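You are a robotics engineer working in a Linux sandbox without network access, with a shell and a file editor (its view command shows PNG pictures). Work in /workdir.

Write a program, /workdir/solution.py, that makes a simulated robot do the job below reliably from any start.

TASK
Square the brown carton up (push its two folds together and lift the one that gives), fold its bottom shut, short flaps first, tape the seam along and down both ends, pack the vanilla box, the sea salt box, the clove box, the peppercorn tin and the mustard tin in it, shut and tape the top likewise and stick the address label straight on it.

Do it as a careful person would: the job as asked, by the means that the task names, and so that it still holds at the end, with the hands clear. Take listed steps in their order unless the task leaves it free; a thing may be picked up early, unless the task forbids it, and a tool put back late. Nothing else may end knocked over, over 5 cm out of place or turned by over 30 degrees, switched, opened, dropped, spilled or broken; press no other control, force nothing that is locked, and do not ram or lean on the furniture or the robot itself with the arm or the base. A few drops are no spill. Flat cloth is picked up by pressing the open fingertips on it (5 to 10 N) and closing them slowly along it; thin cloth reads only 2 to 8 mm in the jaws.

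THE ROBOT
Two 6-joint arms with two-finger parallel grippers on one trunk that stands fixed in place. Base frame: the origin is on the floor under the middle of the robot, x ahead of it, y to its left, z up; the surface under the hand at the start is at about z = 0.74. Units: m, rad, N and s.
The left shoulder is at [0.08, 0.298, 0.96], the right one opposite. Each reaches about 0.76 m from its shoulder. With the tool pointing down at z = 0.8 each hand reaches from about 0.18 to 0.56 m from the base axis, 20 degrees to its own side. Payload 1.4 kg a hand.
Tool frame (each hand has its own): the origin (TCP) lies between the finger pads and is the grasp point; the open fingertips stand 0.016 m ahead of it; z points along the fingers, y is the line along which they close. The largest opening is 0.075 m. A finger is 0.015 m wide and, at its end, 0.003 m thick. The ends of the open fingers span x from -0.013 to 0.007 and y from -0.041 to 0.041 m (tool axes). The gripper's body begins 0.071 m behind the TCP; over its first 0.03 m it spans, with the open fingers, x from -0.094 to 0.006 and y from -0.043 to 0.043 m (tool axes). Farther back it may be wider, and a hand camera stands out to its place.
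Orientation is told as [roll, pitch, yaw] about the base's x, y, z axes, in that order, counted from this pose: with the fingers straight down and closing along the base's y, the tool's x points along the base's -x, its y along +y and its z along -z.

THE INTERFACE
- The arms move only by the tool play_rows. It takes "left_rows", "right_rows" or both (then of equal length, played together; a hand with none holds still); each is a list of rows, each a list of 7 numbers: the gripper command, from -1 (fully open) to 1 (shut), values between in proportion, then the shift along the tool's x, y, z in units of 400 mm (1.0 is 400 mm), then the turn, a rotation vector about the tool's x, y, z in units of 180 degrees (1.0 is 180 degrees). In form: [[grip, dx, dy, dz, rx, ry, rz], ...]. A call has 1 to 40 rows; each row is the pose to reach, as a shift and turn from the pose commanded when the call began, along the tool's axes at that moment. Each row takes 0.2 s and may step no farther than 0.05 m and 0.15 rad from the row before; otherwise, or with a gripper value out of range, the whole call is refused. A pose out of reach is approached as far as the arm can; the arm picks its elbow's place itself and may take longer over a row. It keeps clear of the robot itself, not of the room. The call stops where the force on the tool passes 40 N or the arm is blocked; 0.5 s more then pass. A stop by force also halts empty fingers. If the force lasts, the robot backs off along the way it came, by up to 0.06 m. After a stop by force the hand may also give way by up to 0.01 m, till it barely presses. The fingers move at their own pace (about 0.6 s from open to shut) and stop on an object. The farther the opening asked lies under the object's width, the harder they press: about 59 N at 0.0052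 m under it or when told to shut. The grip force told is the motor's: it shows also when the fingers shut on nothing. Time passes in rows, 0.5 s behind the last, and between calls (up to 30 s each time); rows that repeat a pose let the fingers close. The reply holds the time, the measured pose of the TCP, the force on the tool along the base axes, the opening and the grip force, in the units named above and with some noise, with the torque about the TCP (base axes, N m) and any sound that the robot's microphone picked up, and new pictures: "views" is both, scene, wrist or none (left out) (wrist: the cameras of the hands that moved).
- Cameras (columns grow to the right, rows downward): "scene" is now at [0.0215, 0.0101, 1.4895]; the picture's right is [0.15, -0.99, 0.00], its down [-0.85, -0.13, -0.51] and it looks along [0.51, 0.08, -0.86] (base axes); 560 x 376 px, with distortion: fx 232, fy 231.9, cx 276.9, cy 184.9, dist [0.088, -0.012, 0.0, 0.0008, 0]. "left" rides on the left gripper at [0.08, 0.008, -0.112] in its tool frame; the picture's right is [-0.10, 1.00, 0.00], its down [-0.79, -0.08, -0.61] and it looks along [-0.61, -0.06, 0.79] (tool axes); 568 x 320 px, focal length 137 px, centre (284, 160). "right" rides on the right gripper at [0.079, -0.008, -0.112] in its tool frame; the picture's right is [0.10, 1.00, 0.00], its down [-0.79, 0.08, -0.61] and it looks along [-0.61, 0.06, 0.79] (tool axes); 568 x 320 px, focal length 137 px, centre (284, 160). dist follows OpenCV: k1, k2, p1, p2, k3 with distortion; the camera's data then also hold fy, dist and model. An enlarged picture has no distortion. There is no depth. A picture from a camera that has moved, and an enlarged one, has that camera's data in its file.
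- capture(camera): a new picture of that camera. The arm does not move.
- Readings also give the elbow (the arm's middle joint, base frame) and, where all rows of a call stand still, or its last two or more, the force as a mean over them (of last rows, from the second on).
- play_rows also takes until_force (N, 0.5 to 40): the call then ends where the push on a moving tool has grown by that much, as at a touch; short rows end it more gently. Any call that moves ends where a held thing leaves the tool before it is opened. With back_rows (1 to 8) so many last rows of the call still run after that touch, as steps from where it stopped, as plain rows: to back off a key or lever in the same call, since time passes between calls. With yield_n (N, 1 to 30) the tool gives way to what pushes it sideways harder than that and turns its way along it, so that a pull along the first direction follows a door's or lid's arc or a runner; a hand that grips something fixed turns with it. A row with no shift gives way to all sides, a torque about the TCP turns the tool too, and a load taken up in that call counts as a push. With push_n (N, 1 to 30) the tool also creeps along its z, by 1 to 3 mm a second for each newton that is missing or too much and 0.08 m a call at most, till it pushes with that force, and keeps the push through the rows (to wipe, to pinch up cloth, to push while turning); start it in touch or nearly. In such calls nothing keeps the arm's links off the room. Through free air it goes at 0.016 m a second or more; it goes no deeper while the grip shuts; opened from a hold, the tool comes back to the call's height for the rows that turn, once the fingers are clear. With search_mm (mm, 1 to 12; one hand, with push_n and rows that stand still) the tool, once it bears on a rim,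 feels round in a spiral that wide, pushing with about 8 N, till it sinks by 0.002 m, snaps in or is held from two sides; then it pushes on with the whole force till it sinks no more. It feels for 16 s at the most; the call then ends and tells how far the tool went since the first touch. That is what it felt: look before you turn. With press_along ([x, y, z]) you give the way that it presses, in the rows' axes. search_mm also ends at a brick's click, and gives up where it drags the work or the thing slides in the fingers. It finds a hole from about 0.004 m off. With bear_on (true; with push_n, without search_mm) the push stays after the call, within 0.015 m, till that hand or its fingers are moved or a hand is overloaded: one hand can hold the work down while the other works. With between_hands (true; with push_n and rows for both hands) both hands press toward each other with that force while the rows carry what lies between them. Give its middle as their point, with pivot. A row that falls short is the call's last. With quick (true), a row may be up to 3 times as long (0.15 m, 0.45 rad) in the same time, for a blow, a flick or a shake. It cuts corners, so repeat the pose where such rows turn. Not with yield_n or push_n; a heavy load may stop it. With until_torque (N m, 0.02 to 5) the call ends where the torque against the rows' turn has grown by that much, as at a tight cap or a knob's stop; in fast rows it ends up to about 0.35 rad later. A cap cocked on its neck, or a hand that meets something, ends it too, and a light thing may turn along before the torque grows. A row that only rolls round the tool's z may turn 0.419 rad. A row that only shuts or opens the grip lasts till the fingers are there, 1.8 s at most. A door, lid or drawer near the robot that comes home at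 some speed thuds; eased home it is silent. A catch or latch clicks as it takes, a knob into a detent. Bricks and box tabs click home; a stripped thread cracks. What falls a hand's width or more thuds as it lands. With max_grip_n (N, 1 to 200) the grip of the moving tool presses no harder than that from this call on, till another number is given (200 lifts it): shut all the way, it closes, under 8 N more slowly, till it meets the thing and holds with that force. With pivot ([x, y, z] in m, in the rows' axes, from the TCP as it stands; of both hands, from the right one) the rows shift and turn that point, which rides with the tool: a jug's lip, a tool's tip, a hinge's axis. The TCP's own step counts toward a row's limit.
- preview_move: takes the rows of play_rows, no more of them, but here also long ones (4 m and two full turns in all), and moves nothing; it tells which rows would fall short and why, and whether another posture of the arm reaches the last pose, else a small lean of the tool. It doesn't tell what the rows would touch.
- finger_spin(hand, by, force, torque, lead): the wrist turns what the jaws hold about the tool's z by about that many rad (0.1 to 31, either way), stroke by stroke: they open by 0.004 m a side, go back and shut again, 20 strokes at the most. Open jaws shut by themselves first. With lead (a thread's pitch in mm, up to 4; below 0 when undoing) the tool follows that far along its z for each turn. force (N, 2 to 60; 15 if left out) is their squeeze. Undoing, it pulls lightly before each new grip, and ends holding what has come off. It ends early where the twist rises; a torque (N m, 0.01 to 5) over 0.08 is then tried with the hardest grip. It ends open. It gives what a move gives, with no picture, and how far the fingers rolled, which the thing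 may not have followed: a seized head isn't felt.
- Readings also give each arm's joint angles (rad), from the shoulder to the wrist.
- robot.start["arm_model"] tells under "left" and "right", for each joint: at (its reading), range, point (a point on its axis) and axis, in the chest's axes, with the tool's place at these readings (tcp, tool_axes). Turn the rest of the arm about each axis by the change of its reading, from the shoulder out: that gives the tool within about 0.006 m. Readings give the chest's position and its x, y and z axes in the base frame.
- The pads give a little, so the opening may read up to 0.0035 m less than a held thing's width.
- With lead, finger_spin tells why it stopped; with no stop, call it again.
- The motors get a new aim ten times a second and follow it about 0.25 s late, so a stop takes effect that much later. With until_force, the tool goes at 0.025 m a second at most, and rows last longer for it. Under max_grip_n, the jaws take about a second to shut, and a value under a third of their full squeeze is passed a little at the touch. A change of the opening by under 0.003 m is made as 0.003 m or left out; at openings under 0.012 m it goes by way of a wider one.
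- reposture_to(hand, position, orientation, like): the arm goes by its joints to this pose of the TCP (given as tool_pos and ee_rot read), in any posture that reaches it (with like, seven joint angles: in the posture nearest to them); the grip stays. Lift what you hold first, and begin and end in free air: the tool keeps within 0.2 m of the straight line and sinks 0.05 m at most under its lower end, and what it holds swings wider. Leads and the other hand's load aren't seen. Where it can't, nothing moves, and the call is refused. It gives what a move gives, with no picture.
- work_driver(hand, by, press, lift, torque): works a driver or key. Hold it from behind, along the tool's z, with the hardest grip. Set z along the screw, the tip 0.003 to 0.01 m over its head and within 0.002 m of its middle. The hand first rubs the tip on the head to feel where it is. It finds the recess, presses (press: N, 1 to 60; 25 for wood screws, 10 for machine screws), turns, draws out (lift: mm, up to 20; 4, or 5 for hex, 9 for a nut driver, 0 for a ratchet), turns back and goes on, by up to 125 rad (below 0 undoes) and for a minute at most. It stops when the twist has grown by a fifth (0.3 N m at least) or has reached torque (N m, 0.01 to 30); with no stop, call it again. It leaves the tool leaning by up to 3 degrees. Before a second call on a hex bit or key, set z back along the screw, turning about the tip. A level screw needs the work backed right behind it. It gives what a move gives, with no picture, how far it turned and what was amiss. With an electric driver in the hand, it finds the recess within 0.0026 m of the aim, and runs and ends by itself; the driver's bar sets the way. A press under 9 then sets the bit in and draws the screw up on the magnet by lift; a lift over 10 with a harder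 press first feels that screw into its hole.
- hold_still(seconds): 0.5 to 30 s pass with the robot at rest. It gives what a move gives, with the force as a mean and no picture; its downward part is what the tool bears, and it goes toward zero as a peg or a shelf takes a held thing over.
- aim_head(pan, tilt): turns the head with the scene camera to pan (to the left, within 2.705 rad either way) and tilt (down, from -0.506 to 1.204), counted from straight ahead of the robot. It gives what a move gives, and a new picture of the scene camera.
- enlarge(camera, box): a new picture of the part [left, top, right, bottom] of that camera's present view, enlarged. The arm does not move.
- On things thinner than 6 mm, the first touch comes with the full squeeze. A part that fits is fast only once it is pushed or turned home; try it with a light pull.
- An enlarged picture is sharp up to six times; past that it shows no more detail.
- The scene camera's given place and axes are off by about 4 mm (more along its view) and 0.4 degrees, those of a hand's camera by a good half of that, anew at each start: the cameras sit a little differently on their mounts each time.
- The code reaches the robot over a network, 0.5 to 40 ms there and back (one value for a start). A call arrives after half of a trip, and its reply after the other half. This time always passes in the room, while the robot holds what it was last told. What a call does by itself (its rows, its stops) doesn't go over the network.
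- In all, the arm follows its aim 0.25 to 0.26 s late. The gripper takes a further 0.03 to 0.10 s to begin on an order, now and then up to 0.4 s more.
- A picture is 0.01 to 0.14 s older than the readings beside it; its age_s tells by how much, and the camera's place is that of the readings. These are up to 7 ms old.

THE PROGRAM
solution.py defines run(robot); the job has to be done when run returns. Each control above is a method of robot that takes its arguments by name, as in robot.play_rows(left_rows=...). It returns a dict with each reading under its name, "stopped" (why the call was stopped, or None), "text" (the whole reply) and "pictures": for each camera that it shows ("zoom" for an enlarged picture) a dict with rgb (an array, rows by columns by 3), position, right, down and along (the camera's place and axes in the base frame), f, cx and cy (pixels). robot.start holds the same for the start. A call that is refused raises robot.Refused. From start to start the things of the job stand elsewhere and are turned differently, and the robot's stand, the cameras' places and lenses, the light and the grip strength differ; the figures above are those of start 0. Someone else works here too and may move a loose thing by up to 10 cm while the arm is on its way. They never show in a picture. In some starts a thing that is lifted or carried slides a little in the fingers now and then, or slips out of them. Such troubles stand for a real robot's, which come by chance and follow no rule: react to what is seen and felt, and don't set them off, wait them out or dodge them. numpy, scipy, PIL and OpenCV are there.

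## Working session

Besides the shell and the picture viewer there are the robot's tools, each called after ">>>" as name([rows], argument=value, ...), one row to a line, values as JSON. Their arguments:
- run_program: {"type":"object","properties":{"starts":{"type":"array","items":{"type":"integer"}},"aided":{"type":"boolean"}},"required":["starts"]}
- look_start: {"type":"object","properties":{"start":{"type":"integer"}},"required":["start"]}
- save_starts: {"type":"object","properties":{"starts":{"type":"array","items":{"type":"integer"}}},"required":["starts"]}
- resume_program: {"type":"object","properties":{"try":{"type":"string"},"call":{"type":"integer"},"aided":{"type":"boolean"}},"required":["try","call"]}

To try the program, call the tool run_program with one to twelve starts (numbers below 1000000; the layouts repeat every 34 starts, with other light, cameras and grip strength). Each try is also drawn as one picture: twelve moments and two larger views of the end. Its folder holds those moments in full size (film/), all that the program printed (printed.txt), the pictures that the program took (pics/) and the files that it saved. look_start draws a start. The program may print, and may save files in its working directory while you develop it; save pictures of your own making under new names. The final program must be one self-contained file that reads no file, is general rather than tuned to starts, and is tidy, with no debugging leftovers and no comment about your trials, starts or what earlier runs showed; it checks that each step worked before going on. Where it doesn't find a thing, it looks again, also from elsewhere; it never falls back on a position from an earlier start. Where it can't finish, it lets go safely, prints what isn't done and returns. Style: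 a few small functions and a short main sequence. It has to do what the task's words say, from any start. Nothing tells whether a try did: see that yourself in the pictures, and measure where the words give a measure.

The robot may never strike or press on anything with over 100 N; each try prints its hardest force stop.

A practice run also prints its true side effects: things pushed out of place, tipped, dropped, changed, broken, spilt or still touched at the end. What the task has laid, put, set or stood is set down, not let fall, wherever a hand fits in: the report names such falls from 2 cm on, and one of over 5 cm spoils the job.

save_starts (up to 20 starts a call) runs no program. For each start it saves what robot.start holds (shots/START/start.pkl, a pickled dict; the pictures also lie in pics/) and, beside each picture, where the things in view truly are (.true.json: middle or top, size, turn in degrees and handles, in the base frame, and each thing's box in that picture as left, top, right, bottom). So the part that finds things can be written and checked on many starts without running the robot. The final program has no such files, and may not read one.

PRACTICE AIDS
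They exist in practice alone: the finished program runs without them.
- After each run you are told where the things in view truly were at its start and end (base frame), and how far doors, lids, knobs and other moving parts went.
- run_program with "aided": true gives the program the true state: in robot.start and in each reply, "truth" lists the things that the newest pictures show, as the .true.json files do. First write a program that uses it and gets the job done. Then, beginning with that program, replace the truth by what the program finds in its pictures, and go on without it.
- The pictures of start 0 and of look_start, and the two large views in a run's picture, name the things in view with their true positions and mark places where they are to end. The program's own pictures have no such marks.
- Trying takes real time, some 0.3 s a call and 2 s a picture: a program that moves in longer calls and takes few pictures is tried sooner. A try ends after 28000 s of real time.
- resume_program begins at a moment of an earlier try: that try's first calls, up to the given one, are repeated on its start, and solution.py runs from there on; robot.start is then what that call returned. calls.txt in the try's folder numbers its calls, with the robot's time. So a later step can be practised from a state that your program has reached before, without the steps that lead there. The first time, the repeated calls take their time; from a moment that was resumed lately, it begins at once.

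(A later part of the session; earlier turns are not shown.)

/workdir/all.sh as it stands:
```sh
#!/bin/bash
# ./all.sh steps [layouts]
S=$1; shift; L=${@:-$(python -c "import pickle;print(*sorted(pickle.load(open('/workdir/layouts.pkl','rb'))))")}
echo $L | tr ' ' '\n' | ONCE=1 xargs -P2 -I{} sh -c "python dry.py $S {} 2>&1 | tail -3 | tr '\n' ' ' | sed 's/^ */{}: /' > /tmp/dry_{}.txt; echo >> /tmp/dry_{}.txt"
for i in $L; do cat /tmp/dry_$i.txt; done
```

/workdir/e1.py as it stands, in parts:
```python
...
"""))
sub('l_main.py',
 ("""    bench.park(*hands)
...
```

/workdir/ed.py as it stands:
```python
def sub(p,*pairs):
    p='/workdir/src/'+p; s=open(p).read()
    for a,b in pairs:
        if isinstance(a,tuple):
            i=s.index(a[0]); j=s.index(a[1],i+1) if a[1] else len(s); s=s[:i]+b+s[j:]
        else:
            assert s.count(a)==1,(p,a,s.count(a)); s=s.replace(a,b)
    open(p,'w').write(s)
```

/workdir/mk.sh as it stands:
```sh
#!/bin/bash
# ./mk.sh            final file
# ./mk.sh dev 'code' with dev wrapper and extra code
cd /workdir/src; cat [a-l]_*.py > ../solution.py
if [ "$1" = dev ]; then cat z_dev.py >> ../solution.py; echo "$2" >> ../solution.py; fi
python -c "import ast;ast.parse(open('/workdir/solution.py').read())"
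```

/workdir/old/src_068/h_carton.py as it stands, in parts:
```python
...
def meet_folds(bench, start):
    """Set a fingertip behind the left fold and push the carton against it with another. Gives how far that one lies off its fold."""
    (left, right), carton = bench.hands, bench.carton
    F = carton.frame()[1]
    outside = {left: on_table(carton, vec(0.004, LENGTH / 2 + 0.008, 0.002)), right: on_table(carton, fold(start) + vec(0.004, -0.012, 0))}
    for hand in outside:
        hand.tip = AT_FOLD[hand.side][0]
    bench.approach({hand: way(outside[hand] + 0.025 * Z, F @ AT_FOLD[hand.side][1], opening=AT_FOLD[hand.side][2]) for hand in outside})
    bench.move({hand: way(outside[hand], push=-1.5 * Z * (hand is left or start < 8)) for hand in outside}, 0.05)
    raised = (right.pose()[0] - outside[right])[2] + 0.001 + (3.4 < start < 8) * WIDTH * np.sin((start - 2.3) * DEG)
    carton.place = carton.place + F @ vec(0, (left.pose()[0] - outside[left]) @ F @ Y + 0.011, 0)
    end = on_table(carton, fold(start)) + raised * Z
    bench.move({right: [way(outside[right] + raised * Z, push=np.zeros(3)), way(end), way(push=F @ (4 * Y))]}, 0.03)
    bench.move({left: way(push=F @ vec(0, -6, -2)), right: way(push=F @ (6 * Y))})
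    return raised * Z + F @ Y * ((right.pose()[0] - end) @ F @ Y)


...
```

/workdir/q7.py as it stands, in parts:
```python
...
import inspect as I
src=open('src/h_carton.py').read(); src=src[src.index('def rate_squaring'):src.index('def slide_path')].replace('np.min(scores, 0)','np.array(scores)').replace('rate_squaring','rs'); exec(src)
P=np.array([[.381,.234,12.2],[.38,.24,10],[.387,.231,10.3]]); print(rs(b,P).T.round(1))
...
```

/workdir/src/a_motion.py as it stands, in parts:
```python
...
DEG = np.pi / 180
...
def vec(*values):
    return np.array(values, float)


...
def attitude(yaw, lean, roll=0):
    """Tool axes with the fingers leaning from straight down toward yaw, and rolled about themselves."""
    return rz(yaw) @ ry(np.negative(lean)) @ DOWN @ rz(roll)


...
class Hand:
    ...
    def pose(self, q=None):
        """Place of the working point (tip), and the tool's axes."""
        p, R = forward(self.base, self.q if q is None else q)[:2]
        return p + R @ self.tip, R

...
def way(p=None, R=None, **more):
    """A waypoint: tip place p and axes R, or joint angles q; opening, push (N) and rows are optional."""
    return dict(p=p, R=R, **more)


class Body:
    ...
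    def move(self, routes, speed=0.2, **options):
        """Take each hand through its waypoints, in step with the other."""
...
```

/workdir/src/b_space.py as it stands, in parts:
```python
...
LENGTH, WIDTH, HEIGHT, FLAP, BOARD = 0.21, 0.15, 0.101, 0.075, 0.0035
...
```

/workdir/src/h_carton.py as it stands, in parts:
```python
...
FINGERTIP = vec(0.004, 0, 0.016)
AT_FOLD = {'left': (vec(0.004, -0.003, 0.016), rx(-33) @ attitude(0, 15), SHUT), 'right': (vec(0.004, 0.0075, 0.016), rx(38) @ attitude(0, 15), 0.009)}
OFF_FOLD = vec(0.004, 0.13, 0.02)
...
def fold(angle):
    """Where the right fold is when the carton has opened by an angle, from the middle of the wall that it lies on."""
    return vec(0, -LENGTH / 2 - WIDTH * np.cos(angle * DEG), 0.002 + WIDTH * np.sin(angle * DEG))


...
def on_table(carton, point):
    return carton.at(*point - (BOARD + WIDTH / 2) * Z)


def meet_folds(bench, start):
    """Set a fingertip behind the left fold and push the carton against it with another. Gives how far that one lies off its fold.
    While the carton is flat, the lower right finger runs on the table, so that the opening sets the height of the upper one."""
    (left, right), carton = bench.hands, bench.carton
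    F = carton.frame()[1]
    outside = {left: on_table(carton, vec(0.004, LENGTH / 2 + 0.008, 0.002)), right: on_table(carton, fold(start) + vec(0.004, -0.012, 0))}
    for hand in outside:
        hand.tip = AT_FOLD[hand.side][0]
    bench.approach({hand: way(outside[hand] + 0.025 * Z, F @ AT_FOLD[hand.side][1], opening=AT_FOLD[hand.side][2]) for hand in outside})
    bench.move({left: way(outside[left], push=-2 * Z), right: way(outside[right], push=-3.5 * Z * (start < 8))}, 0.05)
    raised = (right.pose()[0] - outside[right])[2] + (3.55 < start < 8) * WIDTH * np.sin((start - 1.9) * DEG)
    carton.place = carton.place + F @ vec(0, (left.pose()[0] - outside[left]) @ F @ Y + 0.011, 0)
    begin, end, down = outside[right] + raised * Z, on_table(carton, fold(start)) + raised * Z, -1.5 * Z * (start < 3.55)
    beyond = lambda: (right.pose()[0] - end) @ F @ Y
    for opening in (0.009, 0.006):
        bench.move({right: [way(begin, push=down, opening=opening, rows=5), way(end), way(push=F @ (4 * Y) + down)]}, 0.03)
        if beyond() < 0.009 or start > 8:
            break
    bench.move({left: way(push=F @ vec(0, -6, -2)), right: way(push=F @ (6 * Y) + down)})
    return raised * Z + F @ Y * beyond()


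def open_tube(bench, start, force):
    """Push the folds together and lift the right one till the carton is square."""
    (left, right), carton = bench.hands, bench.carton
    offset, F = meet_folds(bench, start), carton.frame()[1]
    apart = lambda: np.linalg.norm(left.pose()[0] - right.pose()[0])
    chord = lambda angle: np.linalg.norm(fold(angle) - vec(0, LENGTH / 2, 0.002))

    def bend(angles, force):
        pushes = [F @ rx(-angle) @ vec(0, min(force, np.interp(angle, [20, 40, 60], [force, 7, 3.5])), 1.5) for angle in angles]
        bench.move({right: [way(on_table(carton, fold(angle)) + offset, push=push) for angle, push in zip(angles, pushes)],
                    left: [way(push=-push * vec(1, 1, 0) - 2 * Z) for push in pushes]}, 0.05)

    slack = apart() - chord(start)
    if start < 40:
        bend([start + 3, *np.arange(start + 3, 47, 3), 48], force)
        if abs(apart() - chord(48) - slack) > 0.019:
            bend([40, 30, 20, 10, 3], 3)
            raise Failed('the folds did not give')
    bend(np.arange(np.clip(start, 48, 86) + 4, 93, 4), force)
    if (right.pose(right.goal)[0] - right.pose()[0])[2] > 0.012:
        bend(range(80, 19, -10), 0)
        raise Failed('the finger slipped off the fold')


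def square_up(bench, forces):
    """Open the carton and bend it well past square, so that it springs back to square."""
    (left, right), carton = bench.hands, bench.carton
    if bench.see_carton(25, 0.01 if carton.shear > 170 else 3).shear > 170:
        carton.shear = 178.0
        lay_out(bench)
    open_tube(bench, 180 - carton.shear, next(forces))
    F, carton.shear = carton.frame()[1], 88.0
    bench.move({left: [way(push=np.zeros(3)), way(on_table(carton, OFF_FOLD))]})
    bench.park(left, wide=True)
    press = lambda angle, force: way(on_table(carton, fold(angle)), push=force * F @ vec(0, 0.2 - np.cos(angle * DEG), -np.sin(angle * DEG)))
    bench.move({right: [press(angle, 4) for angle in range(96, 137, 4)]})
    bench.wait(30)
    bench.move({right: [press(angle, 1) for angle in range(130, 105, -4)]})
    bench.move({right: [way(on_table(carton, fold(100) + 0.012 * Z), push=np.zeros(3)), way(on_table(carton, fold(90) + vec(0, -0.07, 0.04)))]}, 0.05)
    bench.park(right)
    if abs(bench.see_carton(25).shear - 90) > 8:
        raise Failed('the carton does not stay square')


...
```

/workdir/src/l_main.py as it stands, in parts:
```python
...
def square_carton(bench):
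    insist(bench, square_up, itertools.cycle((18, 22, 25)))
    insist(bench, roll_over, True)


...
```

>>> resume_program(try="068_start188", call=110, aided=true)

```text
start 188: the program ran to its end; ended at 256 s after 6 calls; force stops 1, the hardest at 40 N; side effects: none; picture: runs/070_start188/film.png
truly, at the start (base frame, m): vanilla box middle [0.41, 0.347, 0.753], turned -39.0 degrees; brown carton inside top [0.382, 0.138, 0.818], turned -132.0 degrees; sea salt box middle [0.405, 0.534, 0.76], turned 172.0 degrees; clove box middle [0.387, 0.449, 0.758], turned 69.0 degrees; peppercorn tin middle [0.275, 0.456, 0.76], turned 98.0 degrees; mustard tin middle [0.536, 0.431, 0.76], turned 40.0 degrees; address label middle [0.45, -0.212, 0.815], turned -88.0 degrees; red tape gun middle [0.456, -0.376, 0.769], turned -11.0 degrees; label feeder middle [0.476, -0.211, 0.777], turned -88.0 degrees; brown carton left bottom flap middle [0.372, 0.187, 0.748], turned to 0.0 degrees (shut 90.0, open 0.0); brown carton front bottom flap middle [0.349, 0.167, 0.742], turned to 0.0 degrees (shut 90.0, open 0.0); brown carton right top flap middle [0.358, -0.083, 0.744], turned to -0.0 degrees (shut 90.0, open 0.0); brown carton back top flap middle [0.381, -0.063, 0.751], turned to 0.0 degrees (shut 90.0, open 0.0); brown carton left wall middle [0.435, 0.131, 0.748], turned to 2.0 degrees (shut 90.0, open 0.0); brown carton right wall middle [0.295, -0.026, 0.744], turned to 2.0 degrees (shut 90.0, open 0.0); brown carton back wall middle [0.315, -0.004, 0.751], turned to 178.0 degrees (shut 90.0, open 0.0)
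truly, at the end (base frame, m): brown carton middle [0.413, 0.259, 0.742], turned -89.0 degrees; vanilla box middle [0.625, 0.481, 0.753], turned 20.0 degrees; brown carton inside top [0.368, 0.259, 0.818], turned -89.0 degrees; sea salt box middle [0.405, 0.534, 0.76], turned 172.0 degrees; clove box middle [0.523, 0.539, 0.758], turned 40.0 degrees; peppercorn tin middle [0.307, 0.578, 0.76], turned 114.0 degrees; mustard tin middle [0.302, 0.499, 0.76], turned 57.0 degrees; address label middle [0.45, -0.212, 0.815], turned -88.0 degrees; brown carton left wall middle [0.413, 0.289, 0.748], turned to 2.0 degrees (shut 90.0, open 0.0); brown carton right wall middle [0.415, 0.079, 0.744], turned to 2.0 degrees (shut 90.0, open 0.0); brown carton left bottom flap middle [0.328, 0.289, 0.748], turned to 0.0 degrees (shut 90.0, open 0.0); brown carton left top flap middle [0.497, 0.29, 0.748], turned to 0.0 degrees (shut 90.0, open 0.0); brown carton right bottom flap middle [0.33, 0.079, 0.744], turned to -0.0 degrees (shut 90.0, open 0.0); brown carton back wall middle [0.414, 0.109, 0.751], turned to 178.0 degrees (shut 90.0, open 0.0); brown carton front bottom flap middle [0.324, 0.259, 0.742], turned to 0.1 degrees (shut 90.0, open 0.0); brown carton front top flap middle [0.502, 0.26, 0.742], turned to 0.1 degrees (shut 90.0, open 0.0)
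truly, parts that move: brown carton left bottom flap turns from 90 (shut) to 0 (open) degrees: 0 at the start, 0 to 0 on the way, 0 at the end; brown carton front bottom flap turns from 90 (shut) to 0 (open) degrees: 0 at the start, 0 to 0.1 on the way, 0.1 at the end; brown carton right top flap turns from 90 (shut) to 0 (open) degrees: -0 at the start, -0 to -0 on the way, -0 at the end; brown carton back top flap turns from 90 (shut) to 0 (open) degrees: 0 at the start, 0 to 0.4 on the way, 0.4 at the end; brown carton left wall turns from 90 (shut) to 0 (open) degrees: 2 at the start, 2 to 2 on the way, 2 at the end; brown carton right wall turns from 90 (shut) to 0 (open) degrees: 2 at the start, 2 to 2 on the way, 2 at the end; brown carton back wall turns from 90 (shut) to 0 (open) degrees: 178 at the start, 178 to 178 on the way, 178 at the end; brown carton left top flap turns from 90 (shut) to 0 (open) degrees: 0 at the start, 0 to 0 on the way, 0 at the end
#116 256s STOP stopped in row 3 (right hand): the force on the tool passed its limit at 40 N (the readings are from after the stop); the commanded pose is now the me
~^^^^^^^^^^^^
  File "solution.py", line 1443, in open_tube
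    offset, F = meet_folds(bench, start), carton.frame()[1]
                ~~~~~~~~~~^^^^^^^^^^^^^^
  File "solution.py", line 1427, in meet_folds
    bench.move({left: way(outside[left], push=-2 * Z), right: way(outside[right], push=-3.5 * Z * (start < 8))}, 0.05)
    ~~~~~~~~~~^^^^^^^^^^^^^^^^^^^^^^^^^^^^^^^^^^^^^^^^^^^^^^^^^^^^^^^^^^^^^^^^^^^^^^^^^^^^^^^^^^^^^^^^^^^^^^^^^^^^^^^^
  File "solution.py", line 244, in move
    self.play(frames[1:], **options)
    ~~~~~~~~~^^^^^^^^^^^^^^^^^^^^^^^
  File "solution.py", line 2321, in g
    r = f(b, *a, **k); after(b, r, *a, **k); return r
  File "solution.py", line 285, in play
    raise Stopped(stopped)
<run_path>.Stopped: stopped in row 3 (right hand): the force on the tool passed its limit at 40 N (the readings are from after the stop); the commanded pose is now the measured one

#116 256s END cpu 2 TRUE[0.413 0.259 0.819] y0.4 up+y tilt0 sh178.0 bot 0,0,?,-0 top 0,0,?,?
```

```bash
cd /workdir; tail -1 runs/070_start188/replies.txt | cut -c1-900; python3 - <<'E'
from ed import sub
sub('h_carton.py',("""    bench.move({left: way(outside[left], push=-2 * Z), right: way(outside[right], push=-3.5 * Z * (start < 8))}, 0.05)
""","""    bench.move({hand: [way(outside[hand]), way(push=-(2 if hand is left else 3.5 * (start < 8)) * Z, rows=7)] for hand in outside}, 0.04)
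"""))
E
./mk.sh dev 'RESUME=lambda r:("068_start188",110,lambda b:(square_up(b,iter([18])),))'
```

```text
#116 play_rows clock: 255.5 | left_tool_pos: [0.4071, 0.3892, 0.7556] | left_ee_rot: [-0.55, -0.282, 0.107] | left_wrist_force: [-0.4, -0.1, -0.9] | left_torque: [0.02, 0.01, -0.03] | left_width: 0.0 | left_finger_force: 30.3 | left_joint angles: [-0.476, 0.747, 0.0, 1.834, 0.52, 0.96, -0.438] | left_elbow: [0.2371, 0.391, 1.1541] | right_tool_pos: [0.4067, -0.0277, 0.7651] | right_ee_rot: [0.693, -0.225, -0.157] | right_wrist_force: [-0.3, -0.5, 1.4] | right_torque: [-0.04, -0.03, 0.02] | right_width: 0.01 | right_finger_force: 0.1 | right_joint angles: [0.447, 0.696, 0.0, 2.044, -0.19, 1.127, 0.66] | right_elbow: [0.2311, -0.2179, 1.1632] | left joints allow a turn about the tool's z of: [1.571, -2.618] | right joints allow a turn about the tool's z of: [1.396, -2.793] | chest position: [0.0, 0.0001, 0.9598] | chest axes: [[1.0, 0.0, 0.0], [0.0, 1.0, 0.0], [0.0, 0.0, 1.0]] | head pan, 
```

>>> resume_program(try="068_start188", call=110, aided=true)

```text
start 188: the program ran to its end; ended at 260 s after 7 calls; force stops 1, the hardest at 40 N; side effects: none; picture: runs/071_start188/film.png
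truly, at the start (base frame, m): vanilla box middle [0.41, 0.347, 0.753], turned -39.0 degrees; brown carton inside top [0.382, 0.138, 0.818], turned -132.0 degrees; sea salt box middle [0.405, 0.534, 0.76], turned 172.0 degrees; clove box middle [0.387, 0.449, 0.758], turned 69.0 degrees; peppercorn tin middle [0.275, 0.456, 0.76], turned 98.0 degrees; mustard tin middle [0.536, 0.431, 0.76], turned 40.0 degrees; address label middle [0.45, -0.212, 0.815], turned -88.0 degrees; red tape gun middle [0.456, -0.376, 0.769], turned -11.0 degrees; label feeder middle [0.476, -0.211, 0.777], turned -88.0 degrees; brown carton left bottom flap middle [0.372, 0.187, 0.748], turned to 0.0 degrees (shut 90.0, open 0.0); brown carton front bottom flap middle [0.349, 0.167, 0.742], turned to 0.0 degrees (shut 90.0, open 0.0); brown carton right top flap middle [0.358, -0.083, 0.744], turned to -0.0 degrees (shut 90.0, open 0.0); brown carton back top flap middle [0.381, -0.063, 0.751], turned to 0.0 degrees (shut 90.0, open 0.0); brown carton left wall middle [0.435, 0.131, 0.748], turned to 2.0 degrees (shut 90.0, open 0.0); brown carton right wall middle [0.295, -0.026, 0.744], turned to 2.0 degrees (shut 90.0, open 0.0); brown carton back wall middle [0.315, -0.004, 0.751], turned to 178.0 degrees (shut 90.0, open 0.0)
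truly, at the end (base frame, m): brown carton middle [0.413, 0.264, 0.742], turned -90.0 degrees; vanilla box middle [0.625, 0.481, 0.753], turned 20.0 degrees; brown carton inside top [0.369, 0.264, 0.818], turned -90.0 degrees; sea salt box middle [0.405, 0.534, 0.76], turned 172.0 degrees; clove box middle [0.523, 0.539, 0.758], turned 40.0 degrees; peppercorn tin middle [0.307, 0.578, 0.76], turned 114.0 degrees; mustard tin middle [0.302, 0.499, 0.76], turned 57.0 degrees; address label middle [0.45, -0.212, 0.815], turned -88.0 degrees; brown carton left wall middle [0.413, 0.294, 0.748], turned to 2.0 degrees (shut 90.0, open 0.0); brown carton right wall middle [0.413, 0.084, 0.744], turned to 2.0 degrees (shut 90.0, open 0.0); brown carton left bottom flap middle [0.328, 0.294, 0.748], turned to 0.0 degrees (shut 90.0, open 0.0); brown carton back wall middle [0.413, 0.114, 0.751], turned to 178.0 degrees (shut 90.0, open 0.0); brown carton left top flap middle [0.498, 0.294, 0.748], turned to 0.0 degrees (shut 90.0, open 0.0); brown carton right bottom flap middle [0.328, 0.084, 0.744], turned to -0.0 degrees (shut 90.0, open 0.0); brown carton right top flap middle [0.498, 0.084, 0.744], turned to -0.0 degrees (shut 90.0, open 0.0); brown carton front bottom flap middle [0.324, 0.264, 0.742], turned to 0.1 degrees (shut 90.0, open 0.0)
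truly, parts that move: brown carton left bottom flap turns from 90 (shut) to 0 (open) degrees: 0 at the start, 0 to 0 on the way, 0 at the end; brown carton front bottom flap turns from 90 (shut) to 0 (open) degrees: 0 at the start, 0 to 0.1 on the way, 0.1 at the end; brown carton right top flap turns from 90 (shut) to 0 (open) degrees: -0 at the start, -0 to -0 on the way, -0 at the end; brown carton back top flap turns from 90 (shut) to 0 (open) degrees: 0 at the start, 0 to 0.4 on the way, 0.4 at the end; brown carton left wall turns from 90 (shut) to 0 (open) degrees: 2 at the start, 2 to 2 on the way, 2 at the end; brown carton right wall turns from 90 (shut) to 0 (open) degrees: 2 at the start, 2 to 2 on the way, 2 at the end; brown carton back wall turns from 90 (shut) to 0 (open) degrees: 178 at the start, 178 to 178 on the way, 178 at the end; brown carton left top flap turns from 90 (shut) to 0 (open) degrees: 0 at the start, 0 to 0 on the way, 0 at the end
#117 260s STOP stopped in row 11 (right hand): the force on the tool passed its limit at 40 N (the readings are from after the stop); the commanded pose is now the m
^^^^^^^^^^
  File "solution.py", line 1443, in open_tube
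    offset, F = meet_folds(bench, start), carton.frame()[1]
                ~~~~~~~~~~^^^^^^^^^^^^^^
  File "solution.py", line 1433, in meet_folds
    bench.move({right: [way(begin, push=down, opening=opening, rows=5), way(end), way(push=F @ (4 * Y) + down)]}, 0.03)
    ~~~~~~~~~~^^^^^^^^^^^^^^^^^^^^^^^^^^^^^^^^^^^^^^^^^^^^^^^^^^^^^^^^^^^^^^^^^^^^^^^^^^^^^^^^^^^^^^^^^^^^^^^^^^^^^^^^^
  File "solution.py", line 244, in move
    self.play(frames[1:], **options)
    ~~~~~~~~~^^^^^^^^^^^^^^^^^^^^^^^
  File "solution.py", line 2321, in g
    r = f(b, *a, **k); after(b, r, *a, **k); return r
  File "solution.py", line 285, in play
    raise Stopped(stopped)
<run_path>.Stopped: stopped in row 11 (right hand): the force on the tool passed its limit at 40 N (the readings are from after the stop); the commanded pose is now the measured one

#117 260s END cpu 2 TRUE[0.413 0.264 0.819] y-0.0 up+y tilt0 sh178.0 bot 0,0,?,-0 top 0,0,?,?
```

```bash
cd /workdir; cut -c1-170 runs/071_start188/moves.txt | tail -3; python3 - <<'E'
from ed import sub
sub('h_carton.py',("""    raised = (right.pose()[0] - outside[right])[2] + (3.55 < start < 8) * WIDTH * np.sin((start - 1.9) * DEG)
""","""    raised = (right.pose()[0] - outside[right])[2] + 0.001 + (3.55 < start < 8) * WIDTH * np.sin((start - 2.3) * DEG)
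"""),("""    begin, end, down = outside[right] + raised * Z, on_table(carton, fold(start)) + raised * Z, -1.5 * Z * (start < 3.55)
""","""    begin, end = outside[right] + raised * Z, on_table(carton, fold(start)) + raised * Z
"""),("""[way(begin, push=down, opening=opening, rows=5), way(end), way(push=F @ (4 * Y) + down)]""","""[way(begin, push=np.zeros(3), opening=opening, rows=5), way(end), way(push=F @ (4 * Y))]"""),
("""right: way(push=F @ (6 * Y) + down)})""","""right: way(push=F @ (6 * Y))})"""),
("the lower right finger runs on the table, so","the lower right finger runs just over the table, so"))
E
./mk.sh dev 'RESUME=lambda r:("068_start188",110,lambda b:(square_up(b,iter([18])),))'
```

```text
#114 253s 12 rows L[0.408 0.373 0.765] e[ 0  1 -2] w0 R[ 0.41  -0.009  0.773] e[ 1 -1  0] w10 F[-2 -2  1] F[-1 -1  2] TRUE[0.413 0.259 0.819] y0.4 up+y tilt0 sh178.0 bot 
#115 254s 2 rows L[0.408 0.372 0.766] e[ 1  1 -1] w0 R[ 0.409 -0.008  0.773] e[1 0 0] w10 F[1 1 0] F[-2 -1  1] TRUE[0.413 0.259 0.819] y0.4 up+y tilt0 sh178.0 bot 0,0,?,-
#116 257s 11 rows L[0.404 0.37  0.739] e[-3 -1 -3] w0 R[ 0.405 -0.011  0.741] e[-3 -3 -7] w10 F[1 1 2] F[-2  0  6] TRUE[0.413 0.259 0.819] y0.4 up+y tilt0 sh178.0 bot 0,0
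```

>>> resume_program(try="068_start188", call=110, aided=true)

```text
start 188: the program ran to its end; ended at 276 s after 11 calls; force stops 0; side effects: pc carton is still touched; picture: runs/072_start188/film.png
truly, at the start (base frame, m): vanilla box middle [0.41, 0.347, 0.753], turned -39.0 degrees; brown carton inside top [0.382, 0.138, 0.818], turned -132.0 degrees; sea salt box middle [0.405, 0.534, 0.76], turned 172.0 degrees; clove box middle [0.387, 0.449, 0.758], turned 69.0 degrees; peppercorn tin middle [0.275, 0.456, 0.76], turned 98.0 degrees; mustard tin middle [0.536, 0.431, 0.76], turned 40.0 degrees; address label middle [0.45, -0.212, 0.815], turned -88.0 degrees; red tape gun middle [0.456, -0.376, 0.769], turned -11.0 degrees; label feeder middle [0.476, -0.211, 0.777], turned -88.0 degrees; brown carton left bottom flap middle [0.372, 0.187, 0.748], turned to 0.0 degrees (shut 90.0, open 0.0); brown carton front bottom flap middle [0.349, 0.167, 0.742], turned to 0.0 degrees (shut 90.0, open 0.0); brown carton right top flap middle [0.358, -0.083, 0.744], turned to -0.0 degrees (shut 90.0, open 0.0); brown carton back top flap middle [0.381, -0.063, 0.751], turned to 0.0 degrees (shut 90.0, open 0.0); brown carton left wall middle [0.435, 0.131, 0.748], turned to 2.0 degrees (shut 90.0, open 0.0); brown carton right wall middle [0.295, -0.026, 0.744], turned to 2.0 degrees (shut 90.0, open 0.0); brown carton back wall middle [0.315, -0.004, 0.751], turned to 178.0 degrees (shut 90.0, open 0.0)
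truly, at the end (base frame, m): brown carton middle [0.416, 0.279, 0.745], turned -87.0 degrees; vanilla box middle [0.625, 0.481, 0.753], turned 20.0 degrees; brown carton inside top [0.371, 0.274, 0.821], turned -87.0 degrees; sea salt box middle [0.405, 0.534, 0.76], turned 172.0 degrees; clove box middle [0.523, 0.539, 0.758], turned 40.0 degrees; peppercorn tin middle [0.307, 0.578, 0.76], turned 114.0 degrees; mustard tin middle [0.302, 0.499, 0.76], turned 57.0 degrees; address label middle [0.45, -0.212, 0.815], turned -88.0 degrees; brown carton left wall middle [0.414, 0.309, 0.752], turned to 2.0 degrees (shut 90.0, open 0.0); brown carton right wall middle [0.425, 0.099, 0.742], turned to 2.0 degrees (shut 90.0, open 0.0); brown carton left bottom flap middle [0.329, 0.304, 0.752], turned to 0.1 degrees (shut 90.0, open 0.0); brown carton left top flap middle [0.499, 0.313, 0.752], turned to 0.1 degrees (shut 90.0, open 0.0); brown carton back wall middle [0.424, 0.129, 0.75], turned to 178.0 degrees (shut 90.0, open 0.0); brown carton right bottom flap middle [0.341, 0.094, 0.742], turned to 0.0 degrees (shut 90.0, open 0.0); brown carton front bottom flap middle [0.327, 0.274, 0.744], turned to 0.0 degrees (shut 90.0, open 0.0); brown carton front top flap middle [0.504, 0.284, 0.745], turned to -0.1 degrees (shut 90.0, open 0.0)
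truly, parts that move: brown carton left bottom flap turns from 90 (shut) to 0 (open) degrees: 0 at the start, 0 to 0.1 on the way, 0.1 at the end; brown carton front bottom flap turns from 90 (shut) to 0 (open) degrees: 0 at the start, 0 to 0.1 on the way, 0 at the end; brown carton right top flap turns from 90 (shut) to 0 (open) degrees: -0 at the start, -0 to -0 on the way, -0 at the end; brown carton back top flap turns from 90 (shut) to 0 (open) degrees: 0 at the start, 0 to 0.4 on the way, 0.4 at the end; brown carton left wall turns from 90 (shut) to 0 (open) degrees: 2 at the start, 2 to 2 on the way, 2 at the end; brown carton right wall turns from 90 (shut) to 0 (open) degrees: 2 at the start, 2 to 2 on the way, 2 at the end; brown carton back wall turns from 90 (shut) to 0 (open) degrees: 178 at the start, 178 to 178 on the way, 178 at the end; brown carton left top flap turns from 90 (shut) to 0 (open) degrees: 0 at the start, 0 to 0.1 on the way, 0.1 at the end
/' + folder + '*')[0], call); keep_fixed(b); then(b); return
                                                                                                                                      ~~~~^^^
  File "solution.py", line 2390, in <lambda>
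    RESUME=lambda r:("068_start188",110,lambda b:(square_up(b,iter([18])),))
                                                  ~~~~~~~~~^^^^^^^^^^^^^^
  File "solution.py", line 2309, in g
    try: return f(b, *a, **k)
                ~^^^^^^^^^^^^
  File "solution.py", line 1470, in square_up
    open_tube(bench, 180 - carton.shear, next(forces))
    ~~~~~~~~~^^^^^^^^^^^^^^^^^^^^^^^^^^^^^^^^^^^^^^^^^
  File "solution.py", line 2309, in g
    try: return f(b, *a, **k)
                ~^^^^^^^^^^^^
  File "solution.py", line 1461, in open_tube
    raise Failed('the finger slipped off the fold')
<run_path>.Failed: the finger slipped off the fold

#121 276s END cpu 2 TRUE[0.415 0.277 0.822] y3.1 up+y tilt2 sh178.0 bot 0,0,?,0 top -0,0,?,?
```

```bash
cd /workdir; cut -c1-190 runs/072_start188/moves.txt | head -14
```

```text
#113 250s 12 rows L[0.406 0.372 0.765] e[-1  1 -2] w0 R[ 0.329 -0.303  1.03 ] e[ 3 -2  5] w0 F[-3 -2  1] F[0 1 2] TRUE[0.413 0.259 0.819] y0.4 up+y tilt0 sh178.0 bot 0,0,0,? top 0,0,0,?
#114 254s 12 rows L[0.406 0.372 0.765] e[-1  1 -2] w0 R[ 0.41  -0.01   0.773] e[ 1 -1  0] w10 F[-3 -2  1] F[-3 -1  1] TRUE[0.413 0.259 0.819] y0.4 up+y tilt0 sh178.0 bot 0,0,?,-0 top 0,0,?,?
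#115 254s 2 rows L[0.409 0.371 0.767] e[2 0 0] w0 R[ 0.409 -0.008  0.772] e[1 1 0] w10 F[ 3  2 -1] F[-2 -2  1] TRUE[0.413 0.259 0.819] y0.4 up+y tilt0 sh178.0 bot 0,0,?,-0 top 0,0,?,?
#116 257s 11 rows L[0.406 0.371 0.739] e[-2 -1 -3] w0 R[ 0.407 -0.01   0.741] e[-2 -2 -6] w10 F[1 2 2] F[ 0 -1  4] TRUE[0.413 0.259 0.819] y0.4 up+y tilt0 sh178.0 bot 0,0,?,-0 top 0,0,?,?
#117 260s 11 rows L[0.406 0.371 0.739] e[-2 -1 -3] w0 R[0.407 0.019 0.745] e[2 5 3] w10 F[0 0 2] F[-1 -3  2] TRUE[0.413 0.266 0.819] y0.4 up+y tilt0 sh178.0 bot 0,0,?,-0 top 0,0,?,?
#118 261s 2 rows L[0.404 0.368 0.739] e[-3 -4 -3] w0 R[0.407 0.019 0.746] e[3 6 3] w10 F[1 5 2] F[-2 -7  2] TRUE[0.413 0.267 0.819] y0.5 up+y tilt0 sh178.0 bot 0,0,?,-0 top 0,0,?,?
#119 266s 21 rows L[0.4   0.365 0.739] e[-7 -6 -3] w0 R[0.398 0.036 0.812] e[ -6 -33 -36] w11 F[-2  4  3] F[ -1 -11  -1] TRUE[0.407 0.277 0.837] y-0.5 up+y tilt9 sh178.0 bot 0,0,0,-0 top ?,0
#120 271s 22 rows L[0.402 0.386 0.738] e[-5 14 -4] w0 R[0.412 0.063 0.814] e[   8 -111  -72] w11 F[-1  7  6] F[ -2 -22   3] TRUE[0.412 0.3   0.838] y1.9 up+y tilt10 sh178.0 bot ?,0,0,-0 top 
#121 276s 22 rows L[0.404 0.38  0.739] e[-3  8 -3] w0 R[0.413 0.035 0.797] e[ 8  6 10] w10 F[-2  2  3] F[0 1 1] TRUE[0.415 0.277 0.822] y3.1 up+y tilt2 sh178.0 bot 0,0,?,0 top -0,0,?,?
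```

```bash
cd /workdir; for d in runs/06[78]*; do grep -m1 -o "right_width: 0.0\(0[0-9]*\|1\|10[0-9]*\) " $d/replies.txt 2>/dev/null | head -1; done | awk '{printf $2" "}'; python3 - <<'E'
from ed import sub
sub('h_carton.py',("for opening in (0.009, 0.006):","for opening in (0.006, 0.003):"),("attitude(0, 15), 0.009)}","attitude(0, 15), 0.006)}"),("vec(0.004, 0.0075, 0.016)","vec(0.004, 0.0062, 0.016)"))
E
./mk.sh dev 'RESUME=lambda r:("068_start188",110,lambda b:(open_tube(b,2.2,18),) if b.see_carton(25,.01) else 0)'
```

```text
0.0081 0.0099 0.0101 0.01 0.01 0.0101 0.0101 0.01 0.0105 0.0099 0.0099 0.0099 0.0099 0.01 0.01 0.0101 0.01 0.01 0.01 0.0099 0.0101 0.01 0.01 
```

>>> resume_program(try="068_start188", call=110, aided=true)

```text
start 188: the program ran to its end; ended at 269 s after 9 calls; force stops 0; side effects: pc carton right is still touched; pc carton left is still touched; picture: runs/073_start188/film.png
truly, at the start (base frame, m): vanilla box middle [0.41, 0.347, 0.753], turned -39.0 degrees; brown carton inside top [0.382, 0.138, 0.818], turned -132.0 degrees; sea salt box middle [0.405, 0.534, 0.76], turned 172.0 degrees; clove box middle [0.387, 0.449, 0.758], turned 69.0 degrees; peppercorn tin middle [0.275, 0.456, 0.76], turned 98.0 degrees; mustard tin middle [0.536, 0.431, 0.76], turned 40.0 degrees; address label middle [0.45, -0.212, 0.815], turned -88.0 degrees; red tape gun middle [0.456, -0.376, 0.769], turned -11.0 degrees; label feeder middle [0.476, -0.211, 0.777], turned -88.0 degrees; brown carton left bottom flap middle [0.372, 0.187, 0.748], turned to 0.0 degrees (shut 90.0, open 0.0); brown carton front bottom flap middle [0.349, 0.167, 0.742], turned to 0.0 degrees (shut 90.0, open 0.0); brown carton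 right top flap middle [0.358, -0.083, 0.744], turned to -0.0 degrees (shut 90.0, open 0.0); brown carton back top flap middle [0.381, -0.063, 0.751], turned to 0.0 degrees (shut 90.0, open 0.0); brown carton left wall middle [0.435, 0.131, 0.748], turned to 2.0 degrees (shut 90.0, open 0.0); brown carton right wall middle [0.295, -0.026, 0.744], turned to 2.0 degrees (shut 90.0, open 0.0); brown carton back wall middle [0.315, -0.004, 0.751], turned to 178.0 degrees (shut 90.0, open 0.0)
truly, at the end (base frame, m): brown carton middle [0.412, 0.268, 0.743], turned -89.0 degrees; vanilla box middle [0.625, 0.481, 0.753], turned 20.0 degrees; brown carton inside top [0.368, 0.267, 0.82], turned -89.0 degrees; sea salt box middle [0.405, 0.534, 0.76], turned 172.0 degrees; clove box middle [0.523, 0.539, 0.758], turned 40.0 degrees; peppercorn tin middle [0.307, 0.578, 0.76], turned 114.0 degrees; mustard tin middle [0.302, 0.499, 0.76], turned 57.0 degrees; address label middle [0.45, -0.212, 0.815], turned -88.0 degrees; brown carton left wall middle [0.411, 0.379, 0.821], turned to 93.9 degrees (shut 90.0, open 0.0); brown carton right wall middle [0.413, 0.166, 0.819], turned to 93.9 degrees (shut 90.0, open 0.0); brown carton left bottom flap middle [0.326, 0.379, 0.821], turned to 0.0 degrees (shut 90.0, open 0.0); brown carton left top flap middle [0.496, 0.38, 0.821], turned to 0.0 degrees (shut 90.0, open 0.0); brown carton right bottom flap middle [0.328, 0.165, 0.818], turned to -0.0 degrees (shut 90.0, open 0.0); brown carton back wall middle [0.412, 0.277, 0.896], turned to 86.1 degrees (shut 90.0, open 0.0); brown carton right top flap middle [0.498, 0.166, 0.818], turned to -0.0 degrees (shut 90.0, open 0.0); brown carton front bottom flap middle [0.323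, 0.267, 0.743], turned to 0.1 degrees (shut 90.0, open 0.0)
truly, parts that move: brown carton left bottom flap turns from 90 (shut) to 0 (open) degrees: 0 at the start, 0 to 0 on the way, 0 at the end; brown carton front bottom flap turns from 90 (shut) to 0 (open) degrees: 0 at the start, 0 to 0.1 on the way, 0.1 at the end; brown carton right top flap turns from 90 (shut) to 0 (open) degrees: -0 at the start, -0 to -0 on the way, -0 at the end; brown carton back top flap turns from 90 (shut) to 0 (open) degrees: 0 at the start, 0 to 0.4 on the way, 0.4 at the end; brown carton left wall turns from 90 (shut) to 0 (open) degrees: 2 at the start, 2 to 93.9 on the way, 93.9 at the end; brown carton right wall turns from 90 (shut) to 0 (open) degrees: 2 at the start, 2 to 93.9 on the way, 93.9 at the end; brown carton back wall turns from 90 (shut) to 0 (open) degrees: 178 at the start, 86.1 to 178 on the way, 86.1 at the end; brown carton left top flap turns from 90 (shut) to 0 (open) degrees: 0 at the start, 0 to 0 on the way, 0 at the end
#119 269s END cpu 1 TRUE[0.412 0.267 0.82 ] y0.5 up+y tilt1 sh86.1 bot 0,0,?,-0 top 0,0,?,?
```

```bash
cd /workdir; cut -c1-160 runs/073_start188/moves.txt | sed -n 4,12p
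```

```text
#115 256s 11 rows L[0.405 0.371 0.739] e[-2  0 -3] w0 R[ 0.406 -0.012  0.739] e[-3 -3 -8] w6 F[ 0 -1  0] F[-1 -1  4] TRUE[0.413 0.259 0.819] y0.4 up+y tilt0 sh1
#116 258s 11 rows L[0.405 0.372 0.739] e[-2  0 -3] w0 R[0.407 0.02  0.743] e[2 5 3] w6 F[-1 -1  2] F[-3 -5  2] TRUE[0.413 0.267 0.819] y0.6 up+y tilt0 sh178.0 b
#117 259s 2 rows L[0.404 0.368 0.739] e[-3 -4 -3] w0 R[0.407 0.02  0.743] e[2 6 3] w6 F[-1  4  2] F[ 0 -6  2] TRUE[0.413 0.267 0.819] y0.6 up+y tilt0 sh178.0 bo
#118 264s 20 rows L[0.403 0.37  0.739] e[-4 -2 -3] w0 R[0.399 0.048 0.823] e[ -6 -21 -23] w5 F[-3  2  2] F[ 0 -9  1] TRUE[0.409 0.268 0.819] y-0.8 up+y tilt0 sh
#119 269s 22 rows L[0.405 0.372 0.739] e[-3  1 -3] w0 R[0.404 0.178 0.888] e[0 3 4] w6 F[0 1 2] F[-6 -6  3] TRUE[0.412 0.267 0.82 ] y0.5 up+y tilt1 sh86.1 bot 0
```

```bash
cd /workdir; python3 - <<'E'
from ed import sub
sub('h_carton.py',("attitude(0, 15), 0.006)}","attitude(0, 15), 0.007)}"),("vec(0.004, 0.0062, 0.016)","vec(0.004, 0.0067, 0.016)"),
("def meet_folds(bench, start):","def meet_folds(bench, start, opening):"),
("F @ AT_FOLD[hand.side][1], opening=AT_FOLD[hand.side][2]) for hand in outside})","F @ AT_FOLD[hand.side][1], opening=opening * (hand is right)) for hand in outside})"),
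("""    begin, end = outside[right] + raised * Z, on_table(carton, fold(start)) + raised * Z
    beyond = lambda: (right.pose()[0] - end) @ F @ Y
    for opening in (0.006, 0.003):
        bench.move({right: [way(begin, push=np.zeros(3), opening=opening, rows=5), way(end), way(push=F @ (4 * Y))]}, 0.03)
        if beyond() < 0.009 or start > 8:
            break
""","""    end = on_table(carton, fold(start)) + raised * Z
    bench.move({right: [way(outside[right] + raised * Z, push=np.zeros(3), rows=4), way(end), way(push=F @ (4 * Y))]}, 0.03)
"""),
("    return raised * Z + F @ Y * beyond()","    return raised * Z + F @ Y * ((right.pose()[0] - end) @ F @ Y)"),
("def open_tube(bench, start, force):","def open_tube(bench, start, force, opening):"),
("meet_folds(bench, start), carton","meet_folds(bench, start, opening), carton"),
("slack) > 0.019","slack) > 0.017"),
("def square_up(bench, forces):","def square_up(bench, touches):"),
("next(forces))","*next(touches))"))
sub('l_main.py',("itertools.cycle((18, 22, 25))","itertools.cycle(((18, 0.007), (20, 0.005), (22, 0.009), (25, 0.005)))"))
E
sed -n '/^def meet_folds/,/^def square_up/p' src/h_carton.py | head -22; ./mk.sh; python3 -m pyflakes solution.py 2>&1 | head; wc solution.py; (timeout 300 ./all.sh 2 18 10 2>&1 | tail -3)
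```

```text
def meet_folds(bench, start, opening):
    """Set a fingertip behind the left fold and push the carton against it with another. Gives how far that one lies off its fold.
    While the carton is flat, the lower right finger runs just over the table, so that the opening sets the height of the upper one."""
    (left, right), carton = bench.hands, bench.carton
    F = carton.frame()[1]
    outside = {left: on_table(carton, vec(0.004, LENGTH / 2 + 0.008, 0.002)), right: on_table(carton, fold(start) + vec(0.004, -0.012, 0))}
    for hand in outside:
        hand.tip = AT_FOLD[hand.side][0]
    bench.approach({hand: way(outside[hand] + 0.025 * Z, F @ AT_FOLD[hand.side][1], opening=opening * (hand is right)) for hand in outside})
    bench.move({hand: [way(outside[hand]), way(push=-(2 if hand is left else 3.5 * (start < 8)) * Z, rows=7)] for hand in outside}, 0.04)
    raised = (right.pose()[0] - outside[right])[2] + 0.001 + (3.55 < start < 8) * WIDTH * np.sin((start - 2.3) * DEG)
    carton.place = carton.place + F @ vec(0, (left.pose()[0] - outside[left]) @ F @ Y + 0.011, 0)
    end = on_table(carton, fold(start)) + raised * Z
    bench.move({right: [way(outside[right] + raised * Z, push=np.zeros(3), rows=4), way(end), way(push=F @ (4 * Y))]}, 0.03)
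    bench.move({left: way(push=F @ vec(0, -6, -2)), right: way(push=F @ (6 * Y))})
    return raised * Z + F @ Y * ((right.pose()[0] - end) @ F @ Y)


def open_tube(bench, start, force, opening):
    """Push the folds together and lift the right one till the carton is square."""
    (left, right), carton = bench.hands, bench.carton
    offset, F = meet_folds(bench, start, opening), carton.frame()[1]
python3.13: No module named pyflakes
  2207  15154 117791 solution.py
18: 18 ok t200 cpu45 site [0.39  0.075] [ 0.455  0.03  65.   ] [ 0.46 -0.4  50.  ] shift4 slide1 | 
10: 10 ok t220 cpu42 site [0.39 0.1 ] [ 0.455  0.04  71.   ] [ 0.46 -0.4  50.  ] shift5 slide1 | lift_to_site:r:addre*-4 lift_to_site:r:addre-3 
```

```bash
cd /workdir; cp -r src old/src_074; ./mk.sh dev 'LOUD=1'; tail -3 solution.py
```

```text
    finally:
        keep('states', (spy.n, 'end', freeze(DEV['b']))); log('END cpu %.0f' % (time.process_time() - DEV['cpu']), tr(DEV['b']), loud=True)
LOUD=1
```

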